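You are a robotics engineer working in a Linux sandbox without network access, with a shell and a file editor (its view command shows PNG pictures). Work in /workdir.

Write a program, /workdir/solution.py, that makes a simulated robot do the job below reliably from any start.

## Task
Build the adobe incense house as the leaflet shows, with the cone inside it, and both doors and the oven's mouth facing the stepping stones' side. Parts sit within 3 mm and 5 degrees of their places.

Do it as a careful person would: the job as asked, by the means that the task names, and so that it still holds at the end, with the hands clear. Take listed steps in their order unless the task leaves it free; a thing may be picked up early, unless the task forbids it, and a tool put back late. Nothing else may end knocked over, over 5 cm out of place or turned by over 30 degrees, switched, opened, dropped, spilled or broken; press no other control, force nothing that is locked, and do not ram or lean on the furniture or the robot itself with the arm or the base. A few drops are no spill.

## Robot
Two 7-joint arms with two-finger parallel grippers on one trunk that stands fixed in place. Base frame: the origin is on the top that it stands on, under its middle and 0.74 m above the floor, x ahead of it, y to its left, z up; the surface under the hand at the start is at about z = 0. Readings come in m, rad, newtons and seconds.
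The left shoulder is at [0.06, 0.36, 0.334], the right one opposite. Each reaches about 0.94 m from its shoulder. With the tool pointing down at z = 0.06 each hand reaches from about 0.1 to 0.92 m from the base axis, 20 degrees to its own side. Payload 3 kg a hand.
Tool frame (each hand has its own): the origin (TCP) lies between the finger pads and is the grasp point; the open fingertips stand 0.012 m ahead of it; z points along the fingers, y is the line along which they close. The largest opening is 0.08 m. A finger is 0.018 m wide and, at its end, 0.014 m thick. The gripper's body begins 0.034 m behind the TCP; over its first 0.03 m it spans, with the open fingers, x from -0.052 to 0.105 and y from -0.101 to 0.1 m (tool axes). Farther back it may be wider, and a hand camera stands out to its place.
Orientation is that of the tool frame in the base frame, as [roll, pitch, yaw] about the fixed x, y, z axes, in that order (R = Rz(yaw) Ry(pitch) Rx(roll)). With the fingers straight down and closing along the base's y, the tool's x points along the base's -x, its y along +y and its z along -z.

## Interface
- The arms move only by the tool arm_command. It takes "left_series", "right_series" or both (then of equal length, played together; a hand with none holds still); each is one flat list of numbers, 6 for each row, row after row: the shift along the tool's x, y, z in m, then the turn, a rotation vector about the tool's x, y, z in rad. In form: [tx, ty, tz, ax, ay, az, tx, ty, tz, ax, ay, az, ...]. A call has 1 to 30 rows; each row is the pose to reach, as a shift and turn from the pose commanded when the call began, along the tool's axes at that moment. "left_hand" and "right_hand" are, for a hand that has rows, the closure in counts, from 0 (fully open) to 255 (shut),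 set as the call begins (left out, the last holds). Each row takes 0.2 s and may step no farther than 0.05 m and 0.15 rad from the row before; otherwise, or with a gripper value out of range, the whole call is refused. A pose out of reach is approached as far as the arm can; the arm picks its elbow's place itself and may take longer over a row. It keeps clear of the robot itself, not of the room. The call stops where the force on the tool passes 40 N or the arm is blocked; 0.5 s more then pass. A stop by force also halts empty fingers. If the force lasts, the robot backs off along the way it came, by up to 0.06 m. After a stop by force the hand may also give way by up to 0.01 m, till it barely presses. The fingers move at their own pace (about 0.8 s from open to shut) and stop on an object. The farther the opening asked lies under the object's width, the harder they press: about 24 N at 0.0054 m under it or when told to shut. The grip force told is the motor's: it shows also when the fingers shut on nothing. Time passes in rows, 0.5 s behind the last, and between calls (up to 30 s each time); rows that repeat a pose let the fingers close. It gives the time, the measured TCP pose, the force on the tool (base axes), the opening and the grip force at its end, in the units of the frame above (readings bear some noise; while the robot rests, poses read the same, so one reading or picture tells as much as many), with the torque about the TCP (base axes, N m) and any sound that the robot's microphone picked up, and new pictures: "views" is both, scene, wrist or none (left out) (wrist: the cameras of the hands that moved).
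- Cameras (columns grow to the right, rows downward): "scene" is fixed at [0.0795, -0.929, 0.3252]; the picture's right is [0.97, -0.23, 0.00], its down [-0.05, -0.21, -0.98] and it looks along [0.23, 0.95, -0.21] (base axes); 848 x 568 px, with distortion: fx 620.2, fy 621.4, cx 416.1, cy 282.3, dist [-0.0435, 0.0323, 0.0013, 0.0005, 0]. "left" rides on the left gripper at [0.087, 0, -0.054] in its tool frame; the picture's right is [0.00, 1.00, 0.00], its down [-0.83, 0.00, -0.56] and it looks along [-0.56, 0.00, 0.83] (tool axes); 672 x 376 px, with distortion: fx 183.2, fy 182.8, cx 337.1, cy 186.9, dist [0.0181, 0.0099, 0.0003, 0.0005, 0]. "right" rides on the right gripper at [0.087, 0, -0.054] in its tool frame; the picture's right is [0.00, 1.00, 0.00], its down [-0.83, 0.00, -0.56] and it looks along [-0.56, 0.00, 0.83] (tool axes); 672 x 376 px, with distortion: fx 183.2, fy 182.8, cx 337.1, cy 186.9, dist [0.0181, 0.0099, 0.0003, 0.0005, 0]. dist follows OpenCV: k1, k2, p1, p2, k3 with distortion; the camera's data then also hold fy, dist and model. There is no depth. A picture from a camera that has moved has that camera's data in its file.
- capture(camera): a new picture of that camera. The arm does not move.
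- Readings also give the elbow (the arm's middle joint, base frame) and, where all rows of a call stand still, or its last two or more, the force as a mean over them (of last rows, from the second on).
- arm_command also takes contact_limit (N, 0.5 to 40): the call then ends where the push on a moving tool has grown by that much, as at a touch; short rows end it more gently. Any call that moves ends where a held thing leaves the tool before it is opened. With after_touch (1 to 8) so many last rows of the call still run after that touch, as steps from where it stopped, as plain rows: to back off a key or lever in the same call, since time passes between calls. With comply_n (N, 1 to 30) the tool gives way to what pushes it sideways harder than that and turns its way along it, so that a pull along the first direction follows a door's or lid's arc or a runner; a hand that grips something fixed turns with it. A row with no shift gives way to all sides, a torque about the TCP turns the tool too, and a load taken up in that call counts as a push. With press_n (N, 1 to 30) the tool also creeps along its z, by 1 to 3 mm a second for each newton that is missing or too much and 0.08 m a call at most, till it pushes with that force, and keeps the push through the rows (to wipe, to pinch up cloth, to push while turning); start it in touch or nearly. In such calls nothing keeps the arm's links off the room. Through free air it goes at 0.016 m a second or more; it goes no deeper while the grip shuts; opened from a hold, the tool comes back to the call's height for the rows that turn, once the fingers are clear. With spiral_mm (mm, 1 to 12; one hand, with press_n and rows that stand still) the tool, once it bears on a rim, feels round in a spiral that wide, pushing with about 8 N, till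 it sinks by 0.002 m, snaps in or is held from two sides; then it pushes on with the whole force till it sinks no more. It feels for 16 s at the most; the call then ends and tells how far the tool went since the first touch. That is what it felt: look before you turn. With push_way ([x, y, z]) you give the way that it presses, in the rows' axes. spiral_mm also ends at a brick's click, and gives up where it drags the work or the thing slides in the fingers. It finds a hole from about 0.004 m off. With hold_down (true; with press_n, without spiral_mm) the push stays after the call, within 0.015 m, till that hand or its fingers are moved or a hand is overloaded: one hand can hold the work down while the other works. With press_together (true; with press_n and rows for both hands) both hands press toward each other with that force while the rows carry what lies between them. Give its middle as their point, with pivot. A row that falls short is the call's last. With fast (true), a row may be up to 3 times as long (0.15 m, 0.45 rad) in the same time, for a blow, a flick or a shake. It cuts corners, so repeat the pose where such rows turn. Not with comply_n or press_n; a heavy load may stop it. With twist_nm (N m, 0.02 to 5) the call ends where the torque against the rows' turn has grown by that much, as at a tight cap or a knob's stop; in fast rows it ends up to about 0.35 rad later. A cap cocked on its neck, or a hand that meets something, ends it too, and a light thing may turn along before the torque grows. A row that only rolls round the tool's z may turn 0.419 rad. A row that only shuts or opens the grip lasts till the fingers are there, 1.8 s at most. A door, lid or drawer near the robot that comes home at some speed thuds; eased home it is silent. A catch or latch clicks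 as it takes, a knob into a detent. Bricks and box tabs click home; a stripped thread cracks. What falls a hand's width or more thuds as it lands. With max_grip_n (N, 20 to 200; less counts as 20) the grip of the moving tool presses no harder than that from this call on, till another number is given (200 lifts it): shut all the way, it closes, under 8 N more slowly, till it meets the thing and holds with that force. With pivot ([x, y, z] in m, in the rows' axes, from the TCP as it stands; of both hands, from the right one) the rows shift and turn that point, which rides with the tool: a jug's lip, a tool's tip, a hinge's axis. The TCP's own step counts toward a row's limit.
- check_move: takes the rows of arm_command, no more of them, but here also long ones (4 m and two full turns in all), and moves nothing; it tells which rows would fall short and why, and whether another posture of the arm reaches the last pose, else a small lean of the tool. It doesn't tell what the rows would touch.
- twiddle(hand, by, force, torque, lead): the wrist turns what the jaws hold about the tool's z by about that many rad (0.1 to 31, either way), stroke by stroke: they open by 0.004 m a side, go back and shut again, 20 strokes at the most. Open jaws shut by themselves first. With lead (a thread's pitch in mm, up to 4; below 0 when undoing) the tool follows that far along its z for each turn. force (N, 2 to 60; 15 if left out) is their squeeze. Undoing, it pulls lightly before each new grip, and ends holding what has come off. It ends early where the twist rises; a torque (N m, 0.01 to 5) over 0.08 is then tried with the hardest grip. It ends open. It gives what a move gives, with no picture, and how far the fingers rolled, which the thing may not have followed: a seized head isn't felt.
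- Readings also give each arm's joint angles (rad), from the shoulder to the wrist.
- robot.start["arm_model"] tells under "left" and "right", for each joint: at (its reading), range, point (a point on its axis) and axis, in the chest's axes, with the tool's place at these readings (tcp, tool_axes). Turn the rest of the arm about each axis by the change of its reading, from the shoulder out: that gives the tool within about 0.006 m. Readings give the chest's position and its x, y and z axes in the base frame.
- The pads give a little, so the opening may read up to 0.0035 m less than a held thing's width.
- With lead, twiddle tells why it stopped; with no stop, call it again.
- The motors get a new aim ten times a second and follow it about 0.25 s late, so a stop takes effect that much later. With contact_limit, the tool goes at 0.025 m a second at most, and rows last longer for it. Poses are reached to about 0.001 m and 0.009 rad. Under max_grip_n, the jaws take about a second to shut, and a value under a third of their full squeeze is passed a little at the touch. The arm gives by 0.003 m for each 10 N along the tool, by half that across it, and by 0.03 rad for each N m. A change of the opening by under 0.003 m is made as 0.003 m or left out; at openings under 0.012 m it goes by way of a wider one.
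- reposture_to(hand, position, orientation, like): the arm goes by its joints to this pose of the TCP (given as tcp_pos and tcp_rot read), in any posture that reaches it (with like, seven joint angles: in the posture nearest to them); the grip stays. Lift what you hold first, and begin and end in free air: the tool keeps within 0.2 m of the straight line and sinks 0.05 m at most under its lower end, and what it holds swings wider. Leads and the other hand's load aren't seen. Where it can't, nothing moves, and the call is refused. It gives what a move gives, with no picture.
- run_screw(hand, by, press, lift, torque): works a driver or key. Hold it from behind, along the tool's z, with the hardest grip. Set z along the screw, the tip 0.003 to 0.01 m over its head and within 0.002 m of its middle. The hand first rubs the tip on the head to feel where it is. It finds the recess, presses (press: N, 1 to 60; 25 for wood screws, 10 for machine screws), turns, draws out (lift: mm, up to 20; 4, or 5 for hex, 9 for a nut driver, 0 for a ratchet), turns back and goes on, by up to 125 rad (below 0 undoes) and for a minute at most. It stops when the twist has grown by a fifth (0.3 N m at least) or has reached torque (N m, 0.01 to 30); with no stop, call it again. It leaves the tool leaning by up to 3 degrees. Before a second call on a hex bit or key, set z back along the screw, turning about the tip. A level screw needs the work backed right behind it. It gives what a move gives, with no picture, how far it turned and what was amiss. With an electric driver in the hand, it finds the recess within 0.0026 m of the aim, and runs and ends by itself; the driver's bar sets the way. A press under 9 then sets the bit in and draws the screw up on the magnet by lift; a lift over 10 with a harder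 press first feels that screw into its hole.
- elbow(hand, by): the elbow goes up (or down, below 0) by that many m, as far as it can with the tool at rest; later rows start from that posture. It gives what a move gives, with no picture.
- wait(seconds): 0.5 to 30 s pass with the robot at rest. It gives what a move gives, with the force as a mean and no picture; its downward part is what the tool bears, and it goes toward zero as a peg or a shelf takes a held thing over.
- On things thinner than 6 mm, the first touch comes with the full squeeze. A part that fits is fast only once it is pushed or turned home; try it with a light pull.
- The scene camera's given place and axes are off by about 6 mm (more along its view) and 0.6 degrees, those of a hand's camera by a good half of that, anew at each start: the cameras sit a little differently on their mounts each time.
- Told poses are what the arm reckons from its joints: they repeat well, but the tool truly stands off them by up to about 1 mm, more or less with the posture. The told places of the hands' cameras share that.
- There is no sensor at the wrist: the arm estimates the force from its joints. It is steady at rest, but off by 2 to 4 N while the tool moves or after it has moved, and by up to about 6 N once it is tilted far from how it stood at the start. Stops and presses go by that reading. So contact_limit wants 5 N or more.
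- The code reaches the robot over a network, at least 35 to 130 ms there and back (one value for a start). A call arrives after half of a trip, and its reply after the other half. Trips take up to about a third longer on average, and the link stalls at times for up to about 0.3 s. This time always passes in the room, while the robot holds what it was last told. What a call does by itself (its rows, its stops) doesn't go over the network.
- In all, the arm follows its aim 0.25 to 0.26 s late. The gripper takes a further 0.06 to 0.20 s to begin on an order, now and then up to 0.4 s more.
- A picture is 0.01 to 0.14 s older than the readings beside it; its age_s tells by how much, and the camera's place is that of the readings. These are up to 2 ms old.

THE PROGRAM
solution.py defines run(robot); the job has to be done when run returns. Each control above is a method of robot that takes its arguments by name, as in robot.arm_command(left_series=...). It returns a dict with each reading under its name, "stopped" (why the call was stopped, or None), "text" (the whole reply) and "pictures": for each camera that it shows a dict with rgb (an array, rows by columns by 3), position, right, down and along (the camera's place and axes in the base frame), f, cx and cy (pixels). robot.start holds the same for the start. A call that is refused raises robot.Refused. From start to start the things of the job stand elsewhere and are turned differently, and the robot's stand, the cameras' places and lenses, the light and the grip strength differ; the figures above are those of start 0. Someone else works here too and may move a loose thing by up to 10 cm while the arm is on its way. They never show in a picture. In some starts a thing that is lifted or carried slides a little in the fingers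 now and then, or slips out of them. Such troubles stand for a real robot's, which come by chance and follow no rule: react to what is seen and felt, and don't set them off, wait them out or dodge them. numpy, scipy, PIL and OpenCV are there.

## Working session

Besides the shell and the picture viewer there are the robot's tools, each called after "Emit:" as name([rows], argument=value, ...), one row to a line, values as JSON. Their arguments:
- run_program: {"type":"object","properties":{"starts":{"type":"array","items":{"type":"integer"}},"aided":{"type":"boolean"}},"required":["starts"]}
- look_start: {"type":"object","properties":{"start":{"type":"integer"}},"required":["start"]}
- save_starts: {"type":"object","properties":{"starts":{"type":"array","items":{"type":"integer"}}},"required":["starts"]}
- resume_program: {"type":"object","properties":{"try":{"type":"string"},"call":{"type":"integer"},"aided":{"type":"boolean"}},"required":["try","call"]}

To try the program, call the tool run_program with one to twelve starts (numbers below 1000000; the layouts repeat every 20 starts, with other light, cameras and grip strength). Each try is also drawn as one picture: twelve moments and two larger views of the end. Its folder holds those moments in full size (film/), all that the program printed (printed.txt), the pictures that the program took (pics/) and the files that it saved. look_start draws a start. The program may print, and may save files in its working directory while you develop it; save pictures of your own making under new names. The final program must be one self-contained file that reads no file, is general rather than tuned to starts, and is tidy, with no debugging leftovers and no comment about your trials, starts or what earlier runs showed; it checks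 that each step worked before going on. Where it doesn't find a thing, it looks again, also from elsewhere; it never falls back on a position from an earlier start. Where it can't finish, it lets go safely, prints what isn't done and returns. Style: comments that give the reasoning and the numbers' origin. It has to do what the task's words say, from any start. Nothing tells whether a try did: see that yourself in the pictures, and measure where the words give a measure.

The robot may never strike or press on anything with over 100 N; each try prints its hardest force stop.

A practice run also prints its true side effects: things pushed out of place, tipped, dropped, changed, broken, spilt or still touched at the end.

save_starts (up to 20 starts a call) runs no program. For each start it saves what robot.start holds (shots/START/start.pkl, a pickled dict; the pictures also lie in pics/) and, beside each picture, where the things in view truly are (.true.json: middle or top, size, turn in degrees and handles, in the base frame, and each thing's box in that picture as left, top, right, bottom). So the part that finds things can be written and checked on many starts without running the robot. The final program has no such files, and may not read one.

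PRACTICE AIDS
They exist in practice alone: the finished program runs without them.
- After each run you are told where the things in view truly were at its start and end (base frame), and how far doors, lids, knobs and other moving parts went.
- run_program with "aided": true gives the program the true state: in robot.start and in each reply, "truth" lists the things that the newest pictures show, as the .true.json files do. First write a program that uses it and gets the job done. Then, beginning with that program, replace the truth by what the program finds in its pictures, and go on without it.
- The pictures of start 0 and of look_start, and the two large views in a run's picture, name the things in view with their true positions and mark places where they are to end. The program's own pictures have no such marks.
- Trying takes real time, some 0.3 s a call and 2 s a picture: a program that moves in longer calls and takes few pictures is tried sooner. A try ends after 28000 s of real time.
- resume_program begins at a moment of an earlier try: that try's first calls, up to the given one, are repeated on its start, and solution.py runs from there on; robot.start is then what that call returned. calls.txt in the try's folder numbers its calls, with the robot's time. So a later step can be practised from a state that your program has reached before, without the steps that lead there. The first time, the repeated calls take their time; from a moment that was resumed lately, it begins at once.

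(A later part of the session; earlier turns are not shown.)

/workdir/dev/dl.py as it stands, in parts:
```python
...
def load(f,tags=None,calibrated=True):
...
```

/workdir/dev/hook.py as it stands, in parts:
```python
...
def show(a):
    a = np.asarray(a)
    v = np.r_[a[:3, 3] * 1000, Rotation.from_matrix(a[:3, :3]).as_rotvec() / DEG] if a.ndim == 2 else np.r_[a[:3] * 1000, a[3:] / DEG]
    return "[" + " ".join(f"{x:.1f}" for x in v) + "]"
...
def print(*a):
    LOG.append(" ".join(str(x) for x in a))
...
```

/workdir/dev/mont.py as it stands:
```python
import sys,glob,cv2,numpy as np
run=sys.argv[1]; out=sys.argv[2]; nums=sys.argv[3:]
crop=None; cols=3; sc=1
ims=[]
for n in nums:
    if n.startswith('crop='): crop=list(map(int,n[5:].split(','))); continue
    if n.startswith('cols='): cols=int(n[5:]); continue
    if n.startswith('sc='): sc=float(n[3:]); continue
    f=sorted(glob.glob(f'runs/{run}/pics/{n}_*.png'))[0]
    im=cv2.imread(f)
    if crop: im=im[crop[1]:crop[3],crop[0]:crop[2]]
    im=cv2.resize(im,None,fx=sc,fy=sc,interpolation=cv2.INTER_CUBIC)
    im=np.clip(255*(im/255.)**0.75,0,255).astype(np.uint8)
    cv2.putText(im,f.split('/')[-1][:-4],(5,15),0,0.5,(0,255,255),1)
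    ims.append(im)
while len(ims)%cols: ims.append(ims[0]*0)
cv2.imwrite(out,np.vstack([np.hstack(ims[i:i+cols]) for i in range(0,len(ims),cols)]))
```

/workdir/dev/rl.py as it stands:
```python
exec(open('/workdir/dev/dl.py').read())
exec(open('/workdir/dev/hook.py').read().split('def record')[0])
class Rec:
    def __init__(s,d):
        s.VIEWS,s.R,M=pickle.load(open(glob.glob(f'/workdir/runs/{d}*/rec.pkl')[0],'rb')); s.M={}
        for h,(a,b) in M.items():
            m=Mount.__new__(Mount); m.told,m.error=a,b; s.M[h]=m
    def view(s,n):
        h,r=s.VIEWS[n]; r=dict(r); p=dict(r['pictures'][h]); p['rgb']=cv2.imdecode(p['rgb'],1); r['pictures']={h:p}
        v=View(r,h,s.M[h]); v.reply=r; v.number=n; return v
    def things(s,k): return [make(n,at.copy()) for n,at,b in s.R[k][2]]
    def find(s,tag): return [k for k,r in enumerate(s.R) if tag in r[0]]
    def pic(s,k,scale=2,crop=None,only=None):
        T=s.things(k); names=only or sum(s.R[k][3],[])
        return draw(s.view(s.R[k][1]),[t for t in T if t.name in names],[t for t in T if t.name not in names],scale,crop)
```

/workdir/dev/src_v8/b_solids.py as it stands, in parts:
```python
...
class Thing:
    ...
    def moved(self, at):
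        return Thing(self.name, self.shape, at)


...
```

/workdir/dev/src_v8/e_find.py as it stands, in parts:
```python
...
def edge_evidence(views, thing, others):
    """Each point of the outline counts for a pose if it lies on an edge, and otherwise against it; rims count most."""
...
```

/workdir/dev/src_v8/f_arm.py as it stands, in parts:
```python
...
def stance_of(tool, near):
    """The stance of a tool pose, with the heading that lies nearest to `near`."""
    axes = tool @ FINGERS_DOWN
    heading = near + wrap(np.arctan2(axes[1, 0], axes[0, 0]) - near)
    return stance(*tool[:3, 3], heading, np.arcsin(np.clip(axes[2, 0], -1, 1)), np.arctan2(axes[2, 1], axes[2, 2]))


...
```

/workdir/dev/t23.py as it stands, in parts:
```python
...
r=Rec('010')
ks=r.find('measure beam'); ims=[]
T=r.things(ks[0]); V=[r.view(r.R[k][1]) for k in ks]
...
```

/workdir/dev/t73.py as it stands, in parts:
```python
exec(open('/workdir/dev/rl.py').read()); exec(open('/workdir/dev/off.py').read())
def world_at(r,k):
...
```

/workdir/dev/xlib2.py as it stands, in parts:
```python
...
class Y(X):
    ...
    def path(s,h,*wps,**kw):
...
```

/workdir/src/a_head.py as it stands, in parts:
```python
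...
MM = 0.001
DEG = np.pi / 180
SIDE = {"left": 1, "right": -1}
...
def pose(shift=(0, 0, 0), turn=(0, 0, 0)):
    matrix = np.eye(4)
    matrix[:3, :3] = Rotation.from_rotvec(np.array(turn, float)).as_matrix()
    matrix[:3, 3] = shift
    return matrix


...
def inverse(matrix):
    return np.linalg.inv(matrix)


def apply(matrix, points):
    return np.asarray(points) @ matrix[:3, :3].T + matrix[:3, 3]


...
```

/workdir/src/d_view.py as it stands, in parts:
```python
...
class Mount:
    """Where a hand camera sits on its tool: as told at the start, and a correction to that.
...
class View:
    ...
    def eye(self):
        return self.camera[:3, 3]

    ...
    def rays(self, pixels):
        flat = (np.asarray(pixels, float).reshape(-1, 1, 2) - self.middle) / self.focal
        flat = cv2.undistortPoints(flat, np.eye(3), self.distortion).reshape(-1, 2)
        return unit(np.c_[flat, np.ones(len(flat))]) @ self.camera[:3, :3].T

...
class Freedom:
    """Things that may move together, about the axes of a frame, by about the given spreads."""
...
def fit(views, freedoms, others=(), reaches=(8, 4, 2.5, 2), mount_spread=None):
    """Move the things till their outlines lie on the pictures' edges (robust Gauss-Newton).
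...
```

View /workdir/runs/029_start205/film.png

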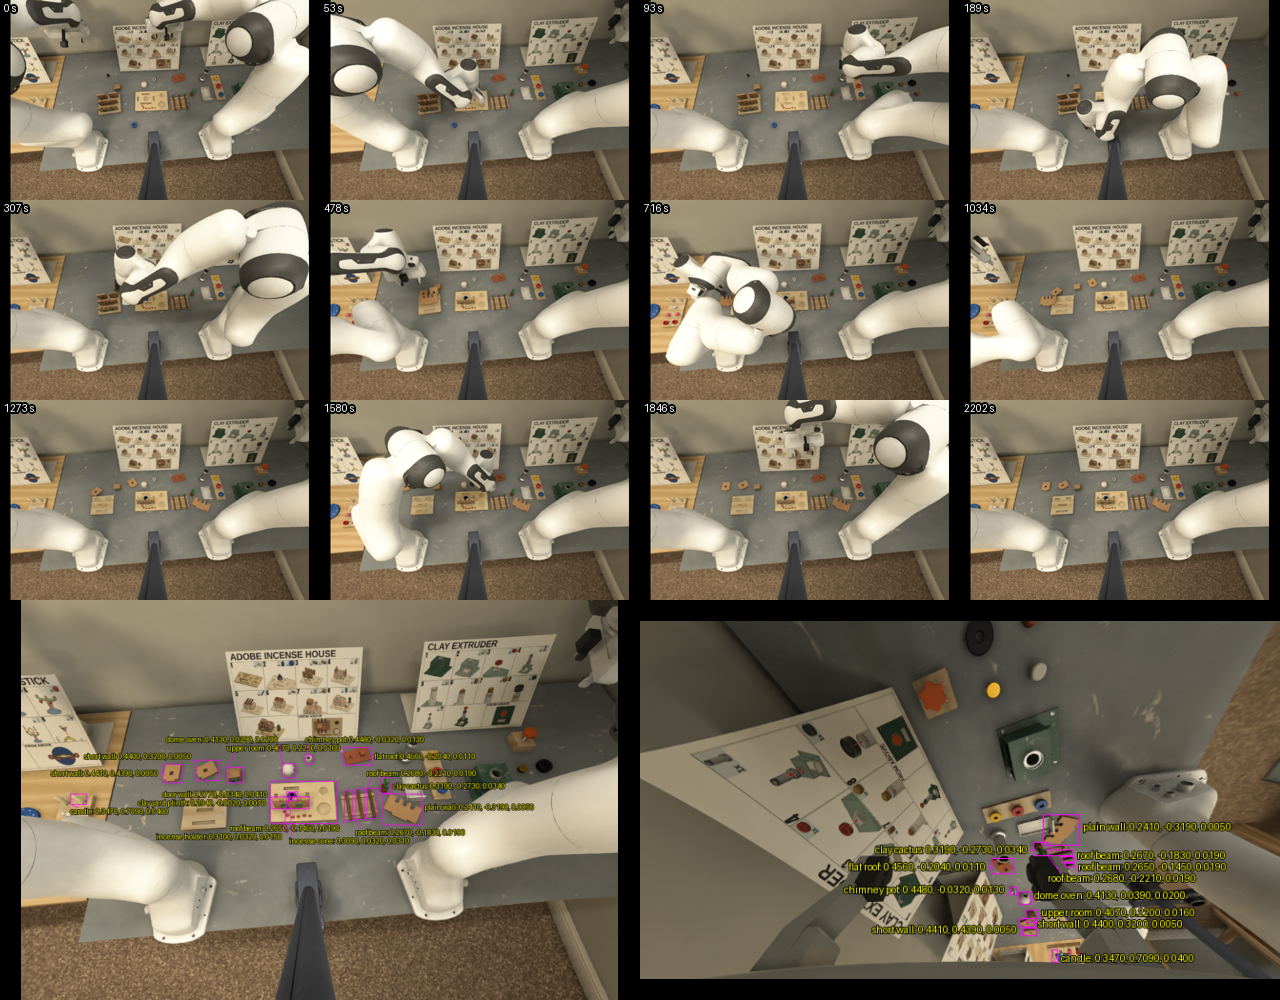

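View /workdir/runs/029_start202/film.png

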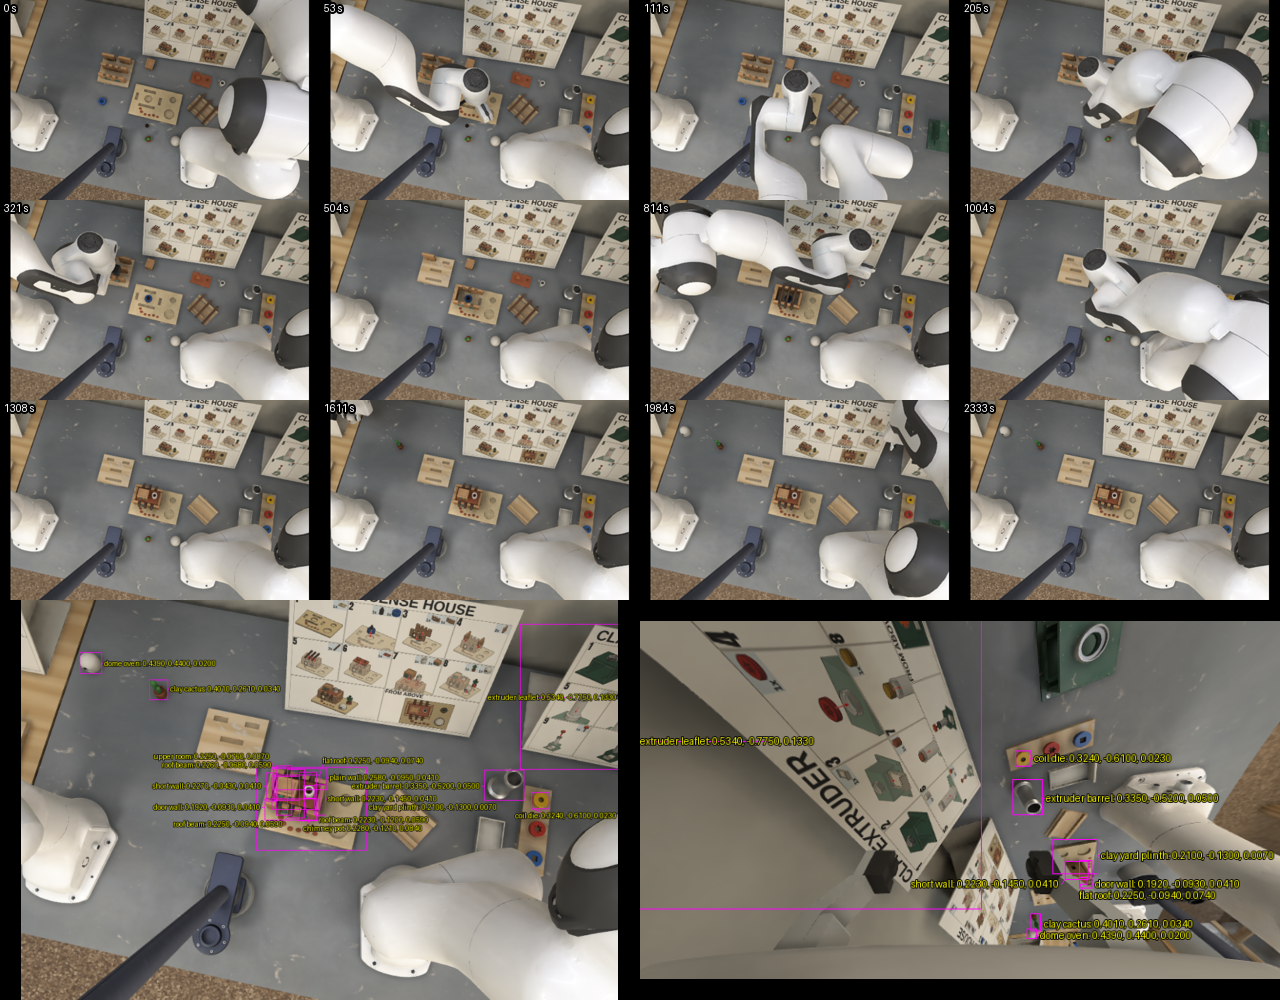

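```bash
cd /workdir; cat > dev/rp.py <<'E'
# replay helper for final-build runs (pics + json only)
exec(open('/workdir/dev/dl.py').read())
exec(open('/workdir/dev/hook.py').read().split('def record')[0])
def record(*a): pass
CAM=np.eye(4); CAM[:3,:3]=np.c_[[0,1,0],[-0.8290,0,-0.5592],[-0.5592,0,0.8290]]; CAM[:3,3]=(0.087,0,-0.054)
class Rp:
    def __init__(s,run):
        s.d=f'/workdir/runs/{run}/pics/'; s.M={}
        st=pickle.load(open('/workdir/shots/0/start.pkl','rb'))
        for h in SIDE: s.M[h]=Mount(st,h)
        s.files={int(os.path.basename(f)[:-5].split('_')[0]):f for f in sorted(glob.glob(s.d+'*.json')) if 'scene' not in f and '000_' not in f}
    def tool(s,n):
        f=s.files[n]; p=json.load(open(f)); h=f[:-5].split('_')[-1]
        cam=pose(p['position'],Rotation.from_matrix(np.c_[p['right'],p['down'],p['along']]).as_rotvec())
        return h,p,cam@inverse(s.M[h].told)
    def view(s,n,opening=0.08):
        h,p,t=s.tool(n); p['rgb']=cv2.imread(s.files[n][:-4]+'png')[...,::-1].copy()
        r={'pictures':{h:p},h+'_tcp_pos':t[:3,3],h+'_tcp_rot':Rotation.from_matrix(t[:3,:3]).as_euler('xyz'),h+'_grip_width':opening}
        v=View(r,h,s.M[h]); v.number=n; return v
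    def list(s,a=0,b=99999):
        for n in sorted(s.files):
            if a<=n<=b:
                h,p,t=s.tool(n); print(n,h,show(stance_of(t,0)))
E
python3 - <<'E'
exec(open('/workdir/dev/rp.py').read())
r=Rp('029_start202'); 
for n in sorted(r.files):
    h,p,t=r.tool(n); s=stance_of(t,0)
    if n>700 and s[2]<0.19: print(n,h,show(s))
print()
r=Rp('029_start205'); 
for n in sorted(r.files):
    h,p,t=r.tool(n); s=stance_of(t,0)
    if n>250 and abs(s[2]-0.27)>0.002 and abs(s[2]-0.2)>0.002 : print(n,h,show(s))
E
```

```text
760 left [57.1 -128.8 111.5 120.0 -0.2 0.0]
764 left [56.4 -129.6 111.5 -160.0 0.3 0.0]
770 left [55.8 -127.5 55.4 119.8 -0.1 -0.1]
773 left [56.1 -127.6 54.5 119.7 0.4 -0.2]
780 left [399.7 260.0 171.4 -122.2 0.2 -0.2]
783 left [399.2 260.3 66.7 -122.2 0.2 -0.2]
788 left [399.4 260.7 93.9 -122.2 -0.2 -0.1]
812 right [108.1 -135.5 109.4 70.9 -53.2 -0.1]
818 right [74.9 -234.5 30.4 71.8 -52.9 0.2]
824 right [75.9 -233.7 31.1 70.9 -53.3 -0.2]
831 right [336.2 372.9 146.6 -122.6 -52.8 -0.3]
835 right [334.6 373.6 43.2 -122.1 -52.8 -0.3]
840 right [336.0 373.4 70.7 -122.2 -53.1 0.0]
849 left [332.5 373.4 110.4 -122.0 20.2 -0.3]
852 left [333.2 372.6 65.4 -122.6 19.9 0.1]
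862 right [335.6 390.6 110.6 119.1 19.9 0.3]
865 right [336.1 390.3 64.6 119.1 20.3 0.1]
876 left [339.5 380.2 110.3 -0.4 0.2 -0.0]
879 left [338.5 381.1 30.5 -0.4 -0.3 -0.1]
890 left [375.1 361.3 110.6 -32.5 -24.1 -0.3]
894 left [341.9 383.1 110.4 47.8 -15.2 -0.1]
900 left [343.5 381.5 24.0 -32.0 -23.9 -0.2]
903 left [343.4 381.5 23.9 -32.1 -23.9 -0.2]
910 left [441.0 441.8 138.8 -2.3 -23.9 -0.3]
913 left [441.3 441.6 35.2 -1.8 -24.1 0.0]
918 left [441.0 442.1 63.4 -2.3 -24.1 -0.0]
928 left [440.7 439.0 110.4 93.9 -0.2 -0.1]
931 left [441.4 439.9 31.3 94.4 -0.2 -0.0]
941 left [439.8 442.8 111.1 -147.7 0.2 0.1]
944 left [440.7 443.8 31.7 -147.7 0.2 0.1]
954 left [435.9 443.1 108.2 -26.6 -0.3 0.3]
957 left [437.4 441.1 30.8 -26.6 -0.0 -0.1]
967 left [438.9 440.2 110.6 -94.4 0.3 -0.5]
971 left [440.8 441.6 110.2 -14.4 0.2 0.1]
1029 left [440.0 440.8 111.1 -92.7 0.3 -0.3]
1033 left [440.4 442.1 110.8 -12.6 -0.1 0.1]
1091 left [439.5 441.2 109.4 -92.5 -0.1 -0.2]
1095 left [440.6 442.0 109.9 -12.4 -0.2 -0.2]
1153 left [438.4 441.2 110.4 -91.8 0.1 -0.1]
1157 left [441.0 441.6 109.9 -12.1 -0.1 -0.0]
1215 left [439.7 440.9 110.3 -92.0 0.2 -0.3]
1219 left [440.2 441.3 110.2 -11.9 -0.1 -0.0]
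1277 left [440.2 441.6 109.4 -92.4 0.2 -0.4]
1281 left [440.5 441.5 109.3 -12.2 0.1 0.1]
1338 left [439.5 442.3 109.4 -92.3 0.0 -0.2]
1343 left [440.6 441.3 108.8 -12.3 -0.3 -0.1]

253 right [290.8 267.2 58.3 93.9 -0.1 -0.2]
314 left [340.8 304.0 130.0 -179.9 20.0 0.0]
318 left [337.0 313.3 129.5 -119.8 20.3 -0.3]
322 left [341.2 290.6 131.3 -60.1 -0.1 0.1]
326 left [349.1 307.0 131.2 -0.3 -0.0 -0.0]
331 left [338.0 321.2 131.4 60.2 -0.2 -0.2]
340 left [385.5 257.9 157.3 140.1 0.2 -0.2]
351 left [372.8 229.4 130.0 139.9 20.1 -0.2]
355 left [374.8 235.1 129.7 -179.8 19.9 -0.1]
359 left [371.7 243.6 130.0 -120.0 20.5 -0.2]
363 left [376.0 221.7 131.2 -60.2 -0.4 0.1]
368 left [383.1 237.8 131.2 0.1 -0.1 -0.1]
372 left [373.5 251.4 131.3 59.9 0.1 -0.1]
383 right [315.9 196.8 110.5 90.1 20.1 0.2]
398 left [326.6 414.6 129.7 -160.2 20.1 0.3]
402 left [322.7 420.9 130.3 -119.8 20.1 -0.4]
406 left [327.3 398.3 131.3 -60.0 -0.0 0.1]
410 left [334.8 413.3 131.0 0.1 -0.1 0.2]
415 left [325.6 429.3 131.0 60.0 -0.5 -0.2]
419 left [313.2 430.0 132.3 99.9 0.1 -0.2]
430 left [397.6 358.8 129.7 -179.8 20.0 -0.2]
434 left [393.7 367.5 130.3 -120.3 20.2 -0.2]
438 left [398.3 345.1 131.0 -59.8 0.1 -0.1]
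442 left [405.2 361.5 131.6 -0.1 0.0 -0.0]
446 left [396.8 375.6 131.3 60.0 0.1 0.2]
451 left [383.7 376.6 131.5 99.9 -0.1 -0.0]
462 left [355.9 224.4 130.6 139.8 19.9 -0.2]
466 left [358.3 229.7 129.1 -180.0 20.3 0.0]
470 left [341.2 215.2 132.0 -120.0 -0.1 0.1]
474 left [359.4 216.4 130.7 -59.9 -0.3 -0.0]
478 left [365.7 232.2 131.5 -0.2 -0.0 -0.3]
482 left [357.2 246.4 131.3 60.2 0.1 -0.1]
494 left [373.2 274.0 110.8 175.9 -0.2 0.9]
498 left [367.7 271.3 110.4 -104.2 -0.0 -0.3]
504 left [373.9 272.5 22.3 176.0 -0.2 0.8]
507 left [373.9 272.5 22.3 176.0 -0.2 0.8]
513 left [444.9 120.7 104.6 -152.6 -8.4 -0.1]
516 left [445.1 121.6 30.2 -152.6 -8.4 -0.1]
530 left [425.0 129.9 131.1 140.2 0.2 0.1]
534 left [422.8 117.3 131.6 179.7 0.3 -0.2]
538 left [432.4 103.5 131.4 -120.0 0.0 -0.1]
542 left [450.1 104.2 131.7 -60.0 -0.2 0.0]
546 left [457.5 120.1 130.9 0.2 -0.1 -0.2]
550 left [447.6 135.0 131.5 59.9 -0.0 0.1]
562 left [325.2 445.1 108.9 -97.6 14.8 1.6]
566 left [323.3 407.2 108.4 -17.6 -15.2 -0.1]
573 left [323.2 421.0 21.5 -97.5 15.0 1.2]
579 left [324.0 421.2 21.1 -97.0 15.0 1.2]
632 left [247.4 -310.6 105.0 -122.9 -0.1 -0.2]
635 left [247.3 -310.5 29.6 -122.4 -0.2 -0.2]
650 right [300.0 -321.0 188.9 180.0 20.2 0.1]
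654 right [285.9 -358.7 190.0 140.1 20.3 -0.2]
660 right [285.8 -282.1 189.0 -140.3 20.1 0.1]
675 left [403.8 370.2 109.5 -38.1 -0.0 -7.5]
679 left [388.2 360.0 109.5 42.4 -15.0 -0.1]
685 left [390.4 359.2 20.9 -40.4 -0.4 -7.8]
691 left [392.0 358.8 21.3 -40.8 -0.3 -7.8]
697 left [423.5 -104.5 104.4 -62.3 0.0 0.1]
700 left [422.7 -104.7 33.2 -62.7 0.4 -0.2]
714 right [408.2 -112.3 131.3 -140.1 -0.2 0.1]
718 right [403.1 -101.9 131.2 179.8 0.2 -0.0]
722 right [411.0 -87.2 131.5 120.1 0.4 -0.0]
726 right [428.5 -86.1 131.2 60.0 -0.1 -0.0]
730 right [437.2 -101.1 131.1 0.1 0.1 0.1]
734 right [429.7 -115.0 131.3 -60.0 0.0 -0.3]
746 left [446.0 112.5 110.2 -62.0 -0.1 0.2]
750 left [440.0 116.2 109.6 -142.0 0.3 -0.3]
756 left [443.9 112.6 15.3 -62.0 0.0 0.1]
759 left [443.7 112.6 15.1 -62.0 -0.0 0.0]
765 left [439.1 431.6 101.9 -92.3 -0.1 -0.4]
768 left [440.7 431.1 26.8 -92.3 -0.0 0.1]
780 left [424.6 432.5 131.7 -159.9 -0.1 -0.0]
784 left [432.8 423.9 130.9 -120.1 -0.0 -0.4]
789 left [450.6 425.1 131.0 -60.2 0.0 -0.4]
793 left [457.8 441.1 131.4 -0.2 0.0 0.0]
797 left [448.3 455.1 131.6 60.2 -0.1 -0.1]
801 left [436.6 456.8 131.4 99.8 0.2 -0.1]
812 left [419.8 -99.2 110.2 -62.6 0.1 -0.3]
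816 left [418.2 -102.6 110.1 -142.6 -0.1 -0.2]
823 left [418.7 -98.8 14.4 -62.3 -0.3 -0.2]
829 left [419.7 -99.1 14.0 -62.3 -0.3 -0.2]
835 left [441.3 321.4 99.1 -62.5 0.1 -0.3]
838 left [439.3 321.8 27.4 -62.7 2.1 -0.0]
851 left [422.2 318.5 131.9 179.6 0.0 0.0]
855 left [430.8 303.5 131.6 -120.0 0.0 -0.3]
859 left [449.8 305.0 130.9 -59.7 -0.1 0.0]
863 left [456.9 320.5 131.4 -0.3 -0.1 0.2]
867 left [446.6 335.2 131.4 60.0 -0.2 0.0]
872 left [434.9 336.5 131.4 100.1 0.1 0.0]
882 left [389.2 230.9 131.7 140.1 -0.0 -0.0]
886 left [384.8 219.7 131.6 179.7 0.1 -0.3]
890 left [396.5 204.9 131.6 -119.8 0.1 -0.2]
894 left [413.4 206.1 131.7 -60.2 -0.0 -0.2]
898 left [420.9 222.5 130.7 0.1 0.0 -0.0]
902 left [409.9 236.5 131.7 60.1 0.2 0.0]
```

```bash
cd /workdir; python3 - <<'E'
L=[l.split() for l in open('runs/029_start202/calls.txt')]
t=[float(l[1]) for l in L]
prev=0
out=[]
for l,a in zip(L,t):
    out.append(f"{l[0]}:{l[3][:5]}:{a-prev:.1f}"); prev=a
print(' '.join(out[800:990]))
L=[l.split() for l in open('runs/029_start205/calls.txt')]
t=[float(l[1]) for l in L]
prev=0
out=[]
for l,a in zip(L,t):
    out.append(f"{l[0]}:{l[3][:5]}:{a-prev:.1f}"); prev=a
print(' '.join(out[800:]))
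E
python3 dev/mont.py 029_start202 /tmp/m.png cols=2 957 967 971 1029
```

```text
801:arm_c:3.5 802:wait:1.1 803:captu:0.1 804:arm_c:3.1 805:wait:1.1 806:captu:0.1 807:arm_c:3.9 808:check:0.2 809:arm_c:5.8 810:arm_c:3.4 811:repos:0.9 812:check:0.9 813:arm_c:0.8 814:arm_c:7.8 815:wait:1.1 816:captu:0.1 817:arm_c:4.3 818:wait:1.2 819:captu:0.1 820:arm_c:4.7 821:check:0.2 822:arm_c:5.2 823:repos:4.1 824:check:3.1 825:check:11.1 826:check:0.1 827:arm_c:1.0 828:arm_c:5.3 829:wait:1.1 830:captu:0.1 831:check:0.2 832:arm_c:3.7 833:wait:1.1 834:captu:0.1 835:arm_c:3.7 836:check:0.3 837:arm_c:1.3 838:arm_c:4.6 839:wait:1.1 840:captu:0.1 841:arm_c:2.1 842:wait:1.1 843:captu:0.2 844:arm_c:1.7 845:arm_c:2.0 846:check:3.1 847:arm_c:3.6 848:wait:1.1 849:captu:0.1 850:arm_c:5.2 851:wait:1.2 852:captu:0.1 853:arm_c:3.8 854:arm_c:1.0 855:arm_c:2.8 856:wait:1.1 857:captu:0.1 858:check:0.3 859:arm_c:5.5 860:arm_c:1.2 861:repos:0.8 862:check:1.1 863:arm_c:1.2 864:arm_c:5.4 865:arm_c:3.6 866:wait:1.2 867:captu:0.1 868:arm_c:4.1 869:wait:1.1 870:captu:0.2 871:arm_c:2.3 872:check:0.1 873:arm_c:5.5 874:arm_c:3.6 875:repos:0.9 876:check:0.6 877:arm_c:0.8 878:arm_c:5.6 879:wait:1.2 880:captu:0.1 881:arm_c:4.3 882:wait:1.1 883:captu:0.1 884:arm_c:3.8 885:check:0.1 886:arm_c:5.6 887:repos:0.8 888:check:0.8 889:arm_c:0.8 890:arm_c:5.0 891:wait:1.2 892:captu:0.1 893:arm_c:4.3 894:wait:1.1 895:captu:0.1 896:arm_c:4.9 897:check:0.2 898:arm_c:5.0 899:repos:1.1 900:check:2.3 901:check:0.2 902:arm_c:1.0 903:arm_c:4.9 904:wait:1.1 905:captu:0.2 906:check:0.4 907:arm_c:3.6 908:wait:1.2 909:captu:0.1 910:arm_c:3.6 911:check:0.4 912:arm_c:1.2 913:arm_c:3.0 914:check:0.1 915:arm_c:2.4 916:check:0.2 917:arm_c:4.9 918:repos:0.9 919:arm_c:3.4 920:wait:1.1 921:captu:0.1 922:arm_c:2.1 923:wait:1.1 924:captu:0.1 925:arm_c:2.1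 926:wait:1.1 927:captu:0.1 928:arm_c:2.1 929:wait:1.1 930:captu:0.1 931:arm_c:1.9 932:wait:1.1 933:captu:0.1 934:arm_c:3.3 935:wait:1.1 936:captu:0.1 937:check:0.2 938:arm_c:5.0 939:repos:1.0 940:arm_c:3.5 941:wait:1.1 942:captu:0.1 943:arm_c:2.1 944:wait:1.1 945:captu:0.1 946:arm_c:2.1 947:wait:1.1 948:captu:0.1 949:arm_c:2.1 950:wait:1.1 951:captu:0.1 952:arm_c:1.9 953:wait:1.1 954:captu:0.1 955:arm_c:3.1 956:wait:1.1 957:captu:0.1 958:check:0.2 959:arm_c:4.5 960:repos:1.0 961:check:19.6 962:check:0.2 963:arm_c:0.8 964:arm_c:4.9 965:wait:1.1 966:captu:0.2 967:check:0.4 968:arm_c:3.6 969:wait:1.1 970:captu:0.1 971:arm_c:3.7 972:check:0.4 973:arm_c:1.2 974:arm_c:3.2 975:check:0.1 976:arm_c:2.4 977:check:0.2 978:arm_c:4.9 979:repos:0.9 980:arm_c:3.4 981:wait:1.1 982:captu:0.1 983:arm_c:2.1 984:wait:1.1 985:captu:0.1 986:arm_c:2.1 987:wait:1.1 988:captu:0.1 989:arm_c:2.1 990:wait:1.1
801:captu:0.0 802:check:0.3 803:arm_c:5.2 804:wait:1.0 805:captu:0.1 806:check:0.3 807:arm_c:5.2 808:wait:1.1 809:captu:0.0 810:check:0.2 811:arm_c:4.7 812:wait:1.0 813:captu:0.1 814:check:0.1 815:arm_c:5.4 816:arm_c:3.6 817:repos:1.7 818:arm_c:30.8 819:check:0.2 820:arm_c:5.4 821:arm_c:2.3 822:wait:1.1 823:captu:0.1 824:check:0.3 825:arm_c:4.5 826:wait:1.1 827:captu:0.0 828:check:0.3 829:arm_c:5.2 830:wait:1.0 831:captu:0.1 832:check:0.3 833:arm_c:5.2 834:wait:1.0 835:captu:0.1 836:check:0.2 837:arm_c:5.2 838:wait:1.0 839:captu:0.1 840:check:0.2 841:arm_c:5.2 842:wait:1.1 843:captu:0.0 844:check:0.2 845:arm_c:5.4 846:arm_c:2.8 847:repos:1.6 848:check:30.1 849:check:0.1 850:arm_c:1.0 851:arm_c:6.2 852:arm_c:2.8 853:check:0.0 854:arm_c:2.8 855:check:0.1 856:arm_c:5.4 857:arm_c:1.5 858:repos:0.8 859:arm_c:3.4 860:wait:1.1 861:captu:0.0 862:arm_c:2.0 863:wait:1.1 864:captu:0.0 865:arm_c:2.0 866:wait:1.1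 867:captu:0.1 868:arm_c:2.0 869:wait:1.1 870:captu:0.1 871:arm_c:1.8 872:wait:1.0 873:captu:0.1 874:arm_c:3.0 875:wait:1.1 876:captu:0.0 877:check:0.2 878:arm_c:4.3 879:repos:1.0 880:arm_c:3.4 881:wait:1.1 882:captu:0.0 883:arm_c:2.0 884:wait:1.1 885:captu:0.0 886:arm_c:2.0 887:wait:1.1 888:captu:0.1 889:arm_c:1.9 890:wait:1.1 891:captu:0.1 892:arm_c:1.8 893:wait:1.0 894:captu:0.1 895:arm_c:3.2 896:wait:1.0 897:captu:0.1 898:check:0.1 899:arm_c:4.4 900:repos:1.0 901:check:28.7 902:check:0.1 903:arm_c:0.7 904:arm_c:5.6 905:arm_c:2.4 906:check:0.1 907:arm_c:2.0 908:check:0.1 909:arm_c:5.4 910:arm_c:1.5 911:repos:0.8 912:arm_c:3.4 913:wait:1.1 914:captu:0.0 915:arm_c:2.0 916:wait:1.1 917:captu:0.0 918:arm_c:2.0 919:wait:1.1 920:captu:0.0 921:arm_c:2.0 922:wait:1.1 923:captu:0.1 924:arm_c:1.7 925:wait:1.1 926:captu:0.1 927:arm_c:3.1 928:wait:1.1 929:captu:0.1 930:check:0.1 931:arm_c:5.0 932:repos:1.0 933:arm_c:3.4 934:wait:1.0 935:captu:0.1 936:arm_c:2.0 937:wait:1.0 938:captu:0.1 939:arm_c:2.0 940:wait:1.0 941:captu:0.1 942:arm_c:2.0 943:wait:1.0 944:captu:0.1 945:arm_c:1.8 946:wait:1.0 947:captu:0.1 948:arm_c:3.2 949:wait:1.0 950:captu:0.1 951:check:0.1 952:arm_c:5.0 953:repos:1.0 954:check:25.0 955:check:0.1 956:arm_c:0.8 957:arm_c:5.4 958:arm_c:2.5 959:check:0.1 960:arm_c:2.0 961:check:0.1 962:arm_c:5.3 963:arm_c:1.6 964:repos:0.8 965:arm_c:3.3 966:wait:1.1 967:captu:0.0 968:arm_c:2.0 969:wait:1.1 970:captu:0.0 971:arm_c:2.0 972:wait:1.1 973:captu:0.0 974:arm_c:2.0 975:wait:1.1 976:captu:0.0 977:arm_c:1.8 978:wait:1.1 979:captu:0.0 980:arm_c:3.2 981:wait:1.1 982:captu:0.3 983:check:0.1 984:arm_c:4.9 985:repos:1.0 986:arm_c:3.4 987:wait:1.0 988:captu:0.1 989:arm_c:2.0 990:wait:1.1 991:captu:0.0 992:arm_c:2.0 993:wait:1.1 994:captu:0.0 995:arm_c:2.0 996:wait:1.1 997:captu:0.0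 998:arm_c:1.8 999:wait:1.1 1000:captu:0.0 1001:arm_c:3.2 1002:wait:1.1 1003:captu:0.1 1004:check:0.0 1005:arm_c:5.0 1006:repos:1.0 1007:check:24.9 1008:check:0.1 1009:arm_c:0.8 1010:arm_c:6.1 1011:arm_c:2.0 1012:check:0.1 1013:arm_c:2.7 1014:check:0.1 1015:arm_c:5.4 1016:arm_c:1.6 1017:repos:0.8 1018:arm_c:3.3 1019:wait:1.1 1020:captu:0.0 1021:arm_c:2.0 1022:wait:1.1 1023:captu:0.0 1024:arm_c:2.0 1025:wait:1.1 1026:captu:0.0 1027:arm_c:2.0 1028:wait:1.1 1029:captu:0.1 1030:arm_c:1.7 1031:wait:1.1 1032:captu:0.1 1033:arm_c:3.2 1034:wait:1.0 1035:captu:0.1 1036:check:0.0 1037:arm_c:4.4 1038:repos:1.0 1039:arm_c:3.4 1040:wait:1.1 1041:captu:0.0 1042:arm_c:2.0 1043:wait:1.1 1044:captu:0.0 1045:arm_c:2.0 1046:wait:1.0 1047:captu:0.1 1048:arm_c:2.0 1049:wait:1.0 1050:captu:0.1 1051:arm_c:1.8 1052:wait:1.0 1053:captu:0.1 1054:arm_c:3.2 1055:wait:1.0 1056:captu:0.1 1057:check:0.1 1058:arm_c:4.4 1059:repos:1.0 1060:check:25.0 1061:check:0.1 1062:arm_c:0.8 1063:arm_c:5.3 1064:arm_c:2.3 1065:check:0.1 1066:arm_c:2.0 1067:check:0.0 1068:arm_c:5.4 1069:arm_c:1.6 1070:repos:0.8
```

View /tmp/m.png

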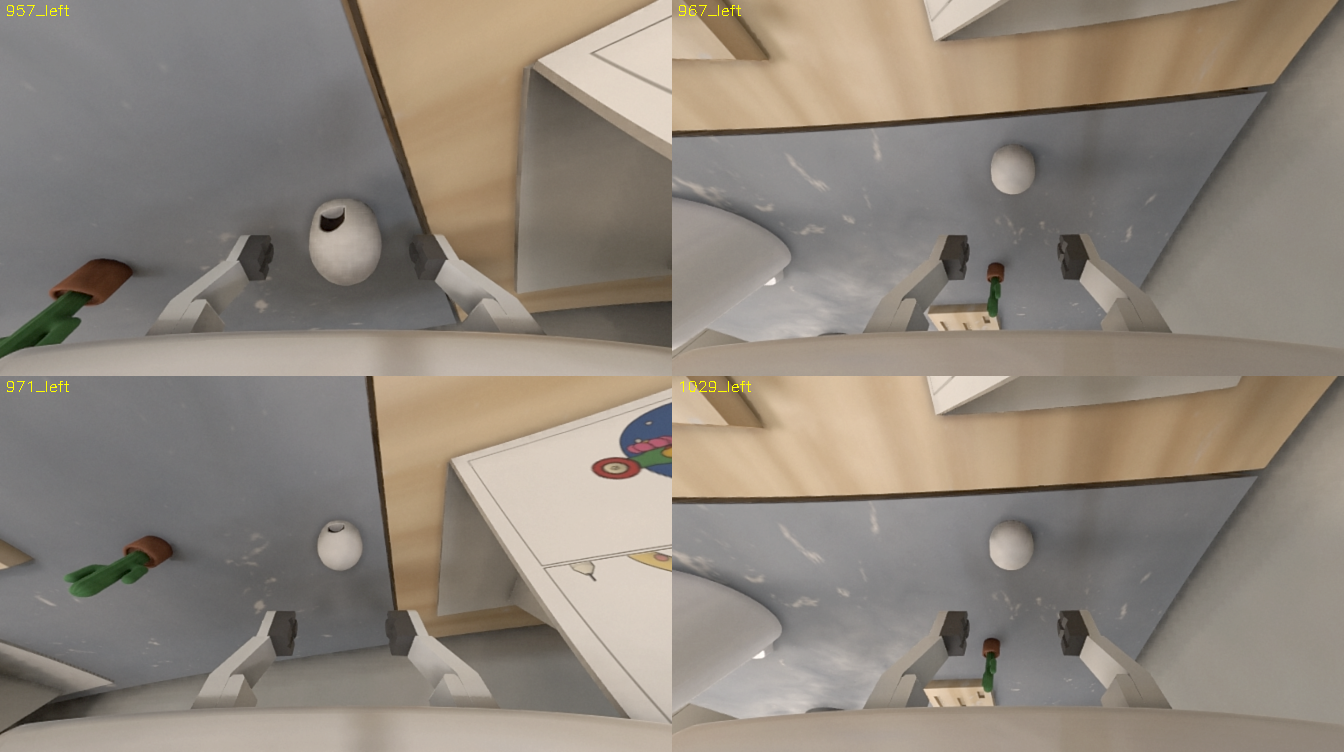

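```bash
cd /workdir; python3 - <<'E'
exec(open('/workdir/dev/rp.py').read())
r=Rp('029_start202')
v=r.view(967)
def hit(v,px,z=0):
    d=v.rays([px])[0]; return (v.eye+d*(z-v.eye[2])/d[2])*1000
for px in [(263,40),(400,22),(594,88),(470,288),(100,127),(500,95)]: print(px,hit(v,px))
v=r.view(971)
for px in [(438,614-376),(400,640-376),(530,627-376),(230,668-376)]: print(px,hit(v,px))
LAY=pickle.load(open('/workdir/dev/layouts.pkl','rb'))
import json
for s in range(20):
    T={}
    for f in glob.glob(f'/workdir/shots/{s}/pics/*.true.json'):
        d=json.load(open(f)); t=d if isinstance(d,list) else d.get('things',d)
        for x in t: T[x['name']]=x
    print(s,*[(n[:10],T[n]['centre'][:2],T[n]['yaw']) for n in T if 'leaflet' in n or n=='candle'])
print(set(T))
E
```

```text
(263, 40) [ 394.0  542.9    0.0]
(400, 22) [ 487.2  544.8    0.0]
(594, 88) [ 633.3  491.7    0.0]
(470, 288) [ 641.8  195.3    0.0]
(100, 127) [ 237.8  492.6    0.0]
(500, 95) [ 570.2  494.4    0.0]
(438, 238) [ 577.5  544.5    0.0]
(400, 264) [ 624.9  492.2    0.0]
(530, 251) [ 633.3  664.1    0.0]
(230, 292) [ 632.0  200.3    0.0]
0 ('adobe hous', [0.581, -0.042], -87.0)
1 ('adobe hous', [0.639, 0.032], -91.0)
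2 ('adobe hous', [0.526, -0.23], -87.0)
3 ('adobe hous', [0.635, -0.114], -89.0)
4 ('adobe hous', [0.589, -0.004], -90.0)
5 ('adobe hous', [0.632, -0.008], -92.0)
6 ('adobe hous', [0.634, 0.02], -90.0) ('candle', [0.347, 0.709], -90.0)
7
8 ('adobe hous', [0.617, -0.048], -84.0)
9 ('adobe hous', [0.633, -0.091], -92.0)
10 ('adobe hous', [0.64, 0.011], -91.0)
11
12
13 ('adobe hous', [0.622, -0.075], -90.0)
14
15 ('adobe hous', [0.543, 0.037], -90.0)
16 ('adobe hous', [0.639, 0.019], -91.0)
17 ('adobe hous', [0.625, -0.075], -87.0)
18
19 ('adobe hous', [0.6, -0.013], -89.0)
{'adobe house leaflet', 'clay yard plinth', 'dome oven', 'slotted drying block', 'flat roof', 'clay cactus', 'door wall', 'incense holder', 'roof beam', 'upper room', 'chimney pot', 'plain wall', 'short wall'}
```

```bash
cd /workdir; export OMP_NUM_THREADS=1; cat > dev/t80.py <<'E'
exec(open('/workdir/dev/rl.py').read())
mode=sys.argv[1]
def trials(views,part,others,frame_shifts,turns,shifts):
    out=[]
    for s in shifts:
        t=part.moved(part.at@pose(X*s*MM))
        f=Freedom([t],t.at@pose(t.shape.centre),frame_shifts,turns); fit(views,[f],others,(4,2.5,2))
        out.append(((inverse(part.at)@t.at)[0,3]/MM,f.support,f.seen,edge_evidence(views,t,others)))
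    return out
for d in sorted(glob.glob('/workdir/runs/02[4-7]_*/rec.pkl'))[::2]:
    r=Rec(d.split('/')[-2]); 
    if mode=='m': ks=[k for k in r.find('measure beam')][1::3][:2]
    else: ks=[k for k in r.find('seated') if r.R[k][3][0][0]=='beam'][:3]
    for k in ks:
        n=r.R[k][1]; T=r.things(k); v=r.view(n); views=[r.view(n-1),v] if mode=='m' else [v]
        tcp=views[0].tool[:3,3]
        def dist(t):
            p=apply(inverse(t.at),tcp); return abs(p[1])+max(abs(p[0])-0.06,0)
        b=min((t for t in T if t.name=='beam'),key=dist); others=[t for t in T if t is not b]
        o=trials(views,b,others,(5*MM,5*MM,0.7*MM) if mode=='m' else np.array([2,.7,.3])*MM,(0,0,8*DEG) if mode=='m' else np.array([1,1,2])*DEG,(0,-15,-10,-5,5,10,15))
        print(d.split('/')[-2][4:],n,f'{o[0][2]:.0f}',*[f'{a:5.1f}:{s:.2f}/{e:.0f}' for a,s,_,e in o],flush=True)
E
(python3 dev/t80.py m > /tmp/m.txt &  python3 dev/t80.py s > /tmp/s.txt; wait); cat /tmp/m.txt; echo; cat /tmp/s.txt
```

```text
start105 65 171   0.0:0.94/73 -14.3:0.76/45  -7.5:0.82/53  -2.7:0.83/59   4.2:0.84/60   7.9:0.83/56  11.9:0.76/51
start105 72 172  -0.0:0.92/75 -14.7:0.73/46  -7.7:0.79/55  -4.1:0.84/60   1.2:0.89/71   8.2:0.85/59  11.3:0.79/55
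start112 68 165   0.0:0.98/77 -12.5:0.86/57  -9.4:0.86/58  -0.9:0.95/74   4.8:0.90/64   9.5:0.87/59  13.2:0.81/52
start112 75 169   0.0:0.99/80 -15.4:0.86/58 -11.0:0.86/61  -3.5:0.91/69   4.9:0.90/66   9.8:0.86/60  15.6:0.84/53
start116 65 177   0.0:1.00/85 -12.6:0.85/60  -9.1:0.88/63  -4.9:0.89/69   3.7:0.90/70   6.7:0.89/66  15.0:0.81/54
start116 72 178  -0.0:0.97/81 -12.1:0.79/53  -7.5:0.83/60  -4.1:0.88/67   0.0:0.97/80  10.2:0.81/58  12.9:0.81/57
start119 82 106  -0.4:0.99/50 -17.3:0.84/34  -8.6:0.83/35  -1.5:0.95/46   4.1:0.89/41   9.9:0.82/36  13.2:0.78/33
start119 88 110   0.0:0.81/39 -12.8:0.77/29  -8.4:0.72/29  -3.8:0.75/28   2.8:0.70/29   8.1:0.69/22  14.6:0.68/18
start120 69 132   0.1:0.97/60 -15.4:0.87/41  -8.8:0.89/46  -4.4:0.86/49   1.6:0.94/54   6.9:0.89/46  14.4:0.83/38
start120 75 90  -0.1:0.67/22 -16.9:0.62/22 -10.0:0.55/18  -0.0:0.68/24   2.5:0.55/15   7.8:0.52/13  16.9:0.42/8
start123 65 164   0.1:1.00/78 -13.8:0.87/57  -7.9:0.87/61  -2.5:0.96/71   4.0:0.90/65   8.5:0.88/59  12.1:0.84/55
start123 71 101   0.0:0.86/37 -13.5:0.78/28  -8.9:0.80/28  -2.1:0.75/32   4.5:0.75/29   9.1:0.67/23  15.8:0.63/18
start126 65 136  -0.0:0.99/62 -12.6:0.80/43  -9.4:0.81/45  -3.5:0.90/53   6.3:0.88/50   6.3:0.88/50  12.3:0.80/42
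start126 72 133   0.0:0.96/59 -14.4:0.75/38  -6.9:0.80/43  -3.0:0.90/52   6.3:0.85/46   6.5:0.84/47  15.9:0.77/34

start105 70 91  -0.1:0.93/40 -15.0:0.72/22 -10.9:0.76/24  -5.4:0.80/30   4.9:0.88/33  11.9:0.91/34  17.0:0.89/37
start105 77 92   0.0:0.99/42 -15.4:0.72/21 -10.1:0.79/25  -4.5:0.80/31   5.2:0.84/34   9.7:0.91/36  15.5:0.94/37
start105 85 55   0.0:1.00/24 -16.2:0.72/11 -10.5:0.78/15  -4.8:0.88/19   3.6:0.92/22  12.1:0.89/25  13.6:0.85/24
start112 73 95   0.0:0.82/35 -14.9:0.66/29  -8.8:0.73/28  -4.7:0.71/27   2.7:0.75/30   8.8:0.66/23  14.6:0.60/17
start112 80 89   0.0:0.83/32 -15.2:0.74/28  -9.4:0.74/28  -4.1:0.74/25   3.6:0.71/24   8.6:0.70/21  13.6:0.69/18
start112 87 55  -0.1:0.85/23 -14.1:0.79/11  -8.4:0.70/15  -3.8:0.81/17   2.5:0.82/24  11.3:0.85/22  14.9:0.82/24
start116 70 95   0.0:0.93/44 -15.0:0.85/39 -10.5:0.87/39  -5.7:0.87/38   3.3:0.83/35   9.3:0.75/28  16.3:0.72/25
start116 77 97  -0.0:0.93/42 -15.4:0.66/22 -10.0:0.73/26  -4.9:0.75/30   4.3:0.78/34   8.5:0.83/36  14.9:0.80/36
start116 85 55  -0.0:0.93/23 -14.6:0.75/23 -10.4:0.78/21  -2.7:0.90/25   4.4:0.85/17  10.2:0.70/13  16.3:0.71/10
start119 87 90   0.0:0.81/33 -14.8:0.72/27 -10.2:0.75/25  -5.5:0.75/26   5.2:0.69/22   8.4:0.71/20  14.6:0.65/16
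start119 93 95   0.0:0.89/36 -15.0:0.79/28 -10.0:0.78/28  -4.8:0.76/27   4.1:0.78/28   8.0:0.71/22  14.2:0.71/20
start119 102 57   0.1:0.89/22 -14.4:0.68/11  -8.9:0.72/15  -3.5:0.85/18   5.5:0.83/20  11.7:0.83/22  14.1:0.78/22
start120 74 90  -0.1:0.68/22 -15.3:0.62/22 -10.5:0.64/20  -1.5:0.60/20   4.0:0.54/14   7.8:0.53/13  15.8:0.40/7
start120 80 90  -0.1:0.94/33 -14.2:0.88/30  -9.5:0.92/28  -5.3:0.92/28   4.2:0.82/27  10.4:0.76/22  15.0:0.70/19
start120 86 60   0.1:0.90/25 -14.6:0.68/10  -6.8:0.85/18  -3.3:0.89/20   2.9:0.84/22   9.4:0.73/22  14.5:0.71/23
start123 70 93   0.0:0.86/35 -14.0:0.74/29  -9.6:0.74/27  -4.3:0.79/28   4.4:0.76/25   9.0:0.71/21  15.3:0.59/17
start123 76 91  -0.0:1.00/42 -15.7:0.94/38  -9.3:0.95/36  -5.9:0.95/35   4.8:0.85/32  11.9:0.81/25  15.5:0.79/23
start123 82 55   0.2:0.93/25 -14.1:0.82/14 -10.2:0.82/16  -5.6:0.87/17   2.9:0.89/25  10.1:0.82/21  15.2:0.73/20
start126 70 35   0.0:1.00/16 -14.8:0.70/12 -11.2:0.79/14  -5.0:0.74/10   7.8:0.90/12   9.1:0.87/12  14.9:0.74/5
start126 77 35  -0.0:0.94/16 -15.8:0.75/12 -10.7:0.77/12  -4.7:0.72/10   7.7:0.87/12   8.9:0.90/12  14.7:0.65/5
start126 83 60  -0.0:0.95/25 -12.9:0.75/24 -10.4:0.84/22  -5.8:0.84/20   2.2:0.93/23  10.7:0.75/14  16.7:0.71/12
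```

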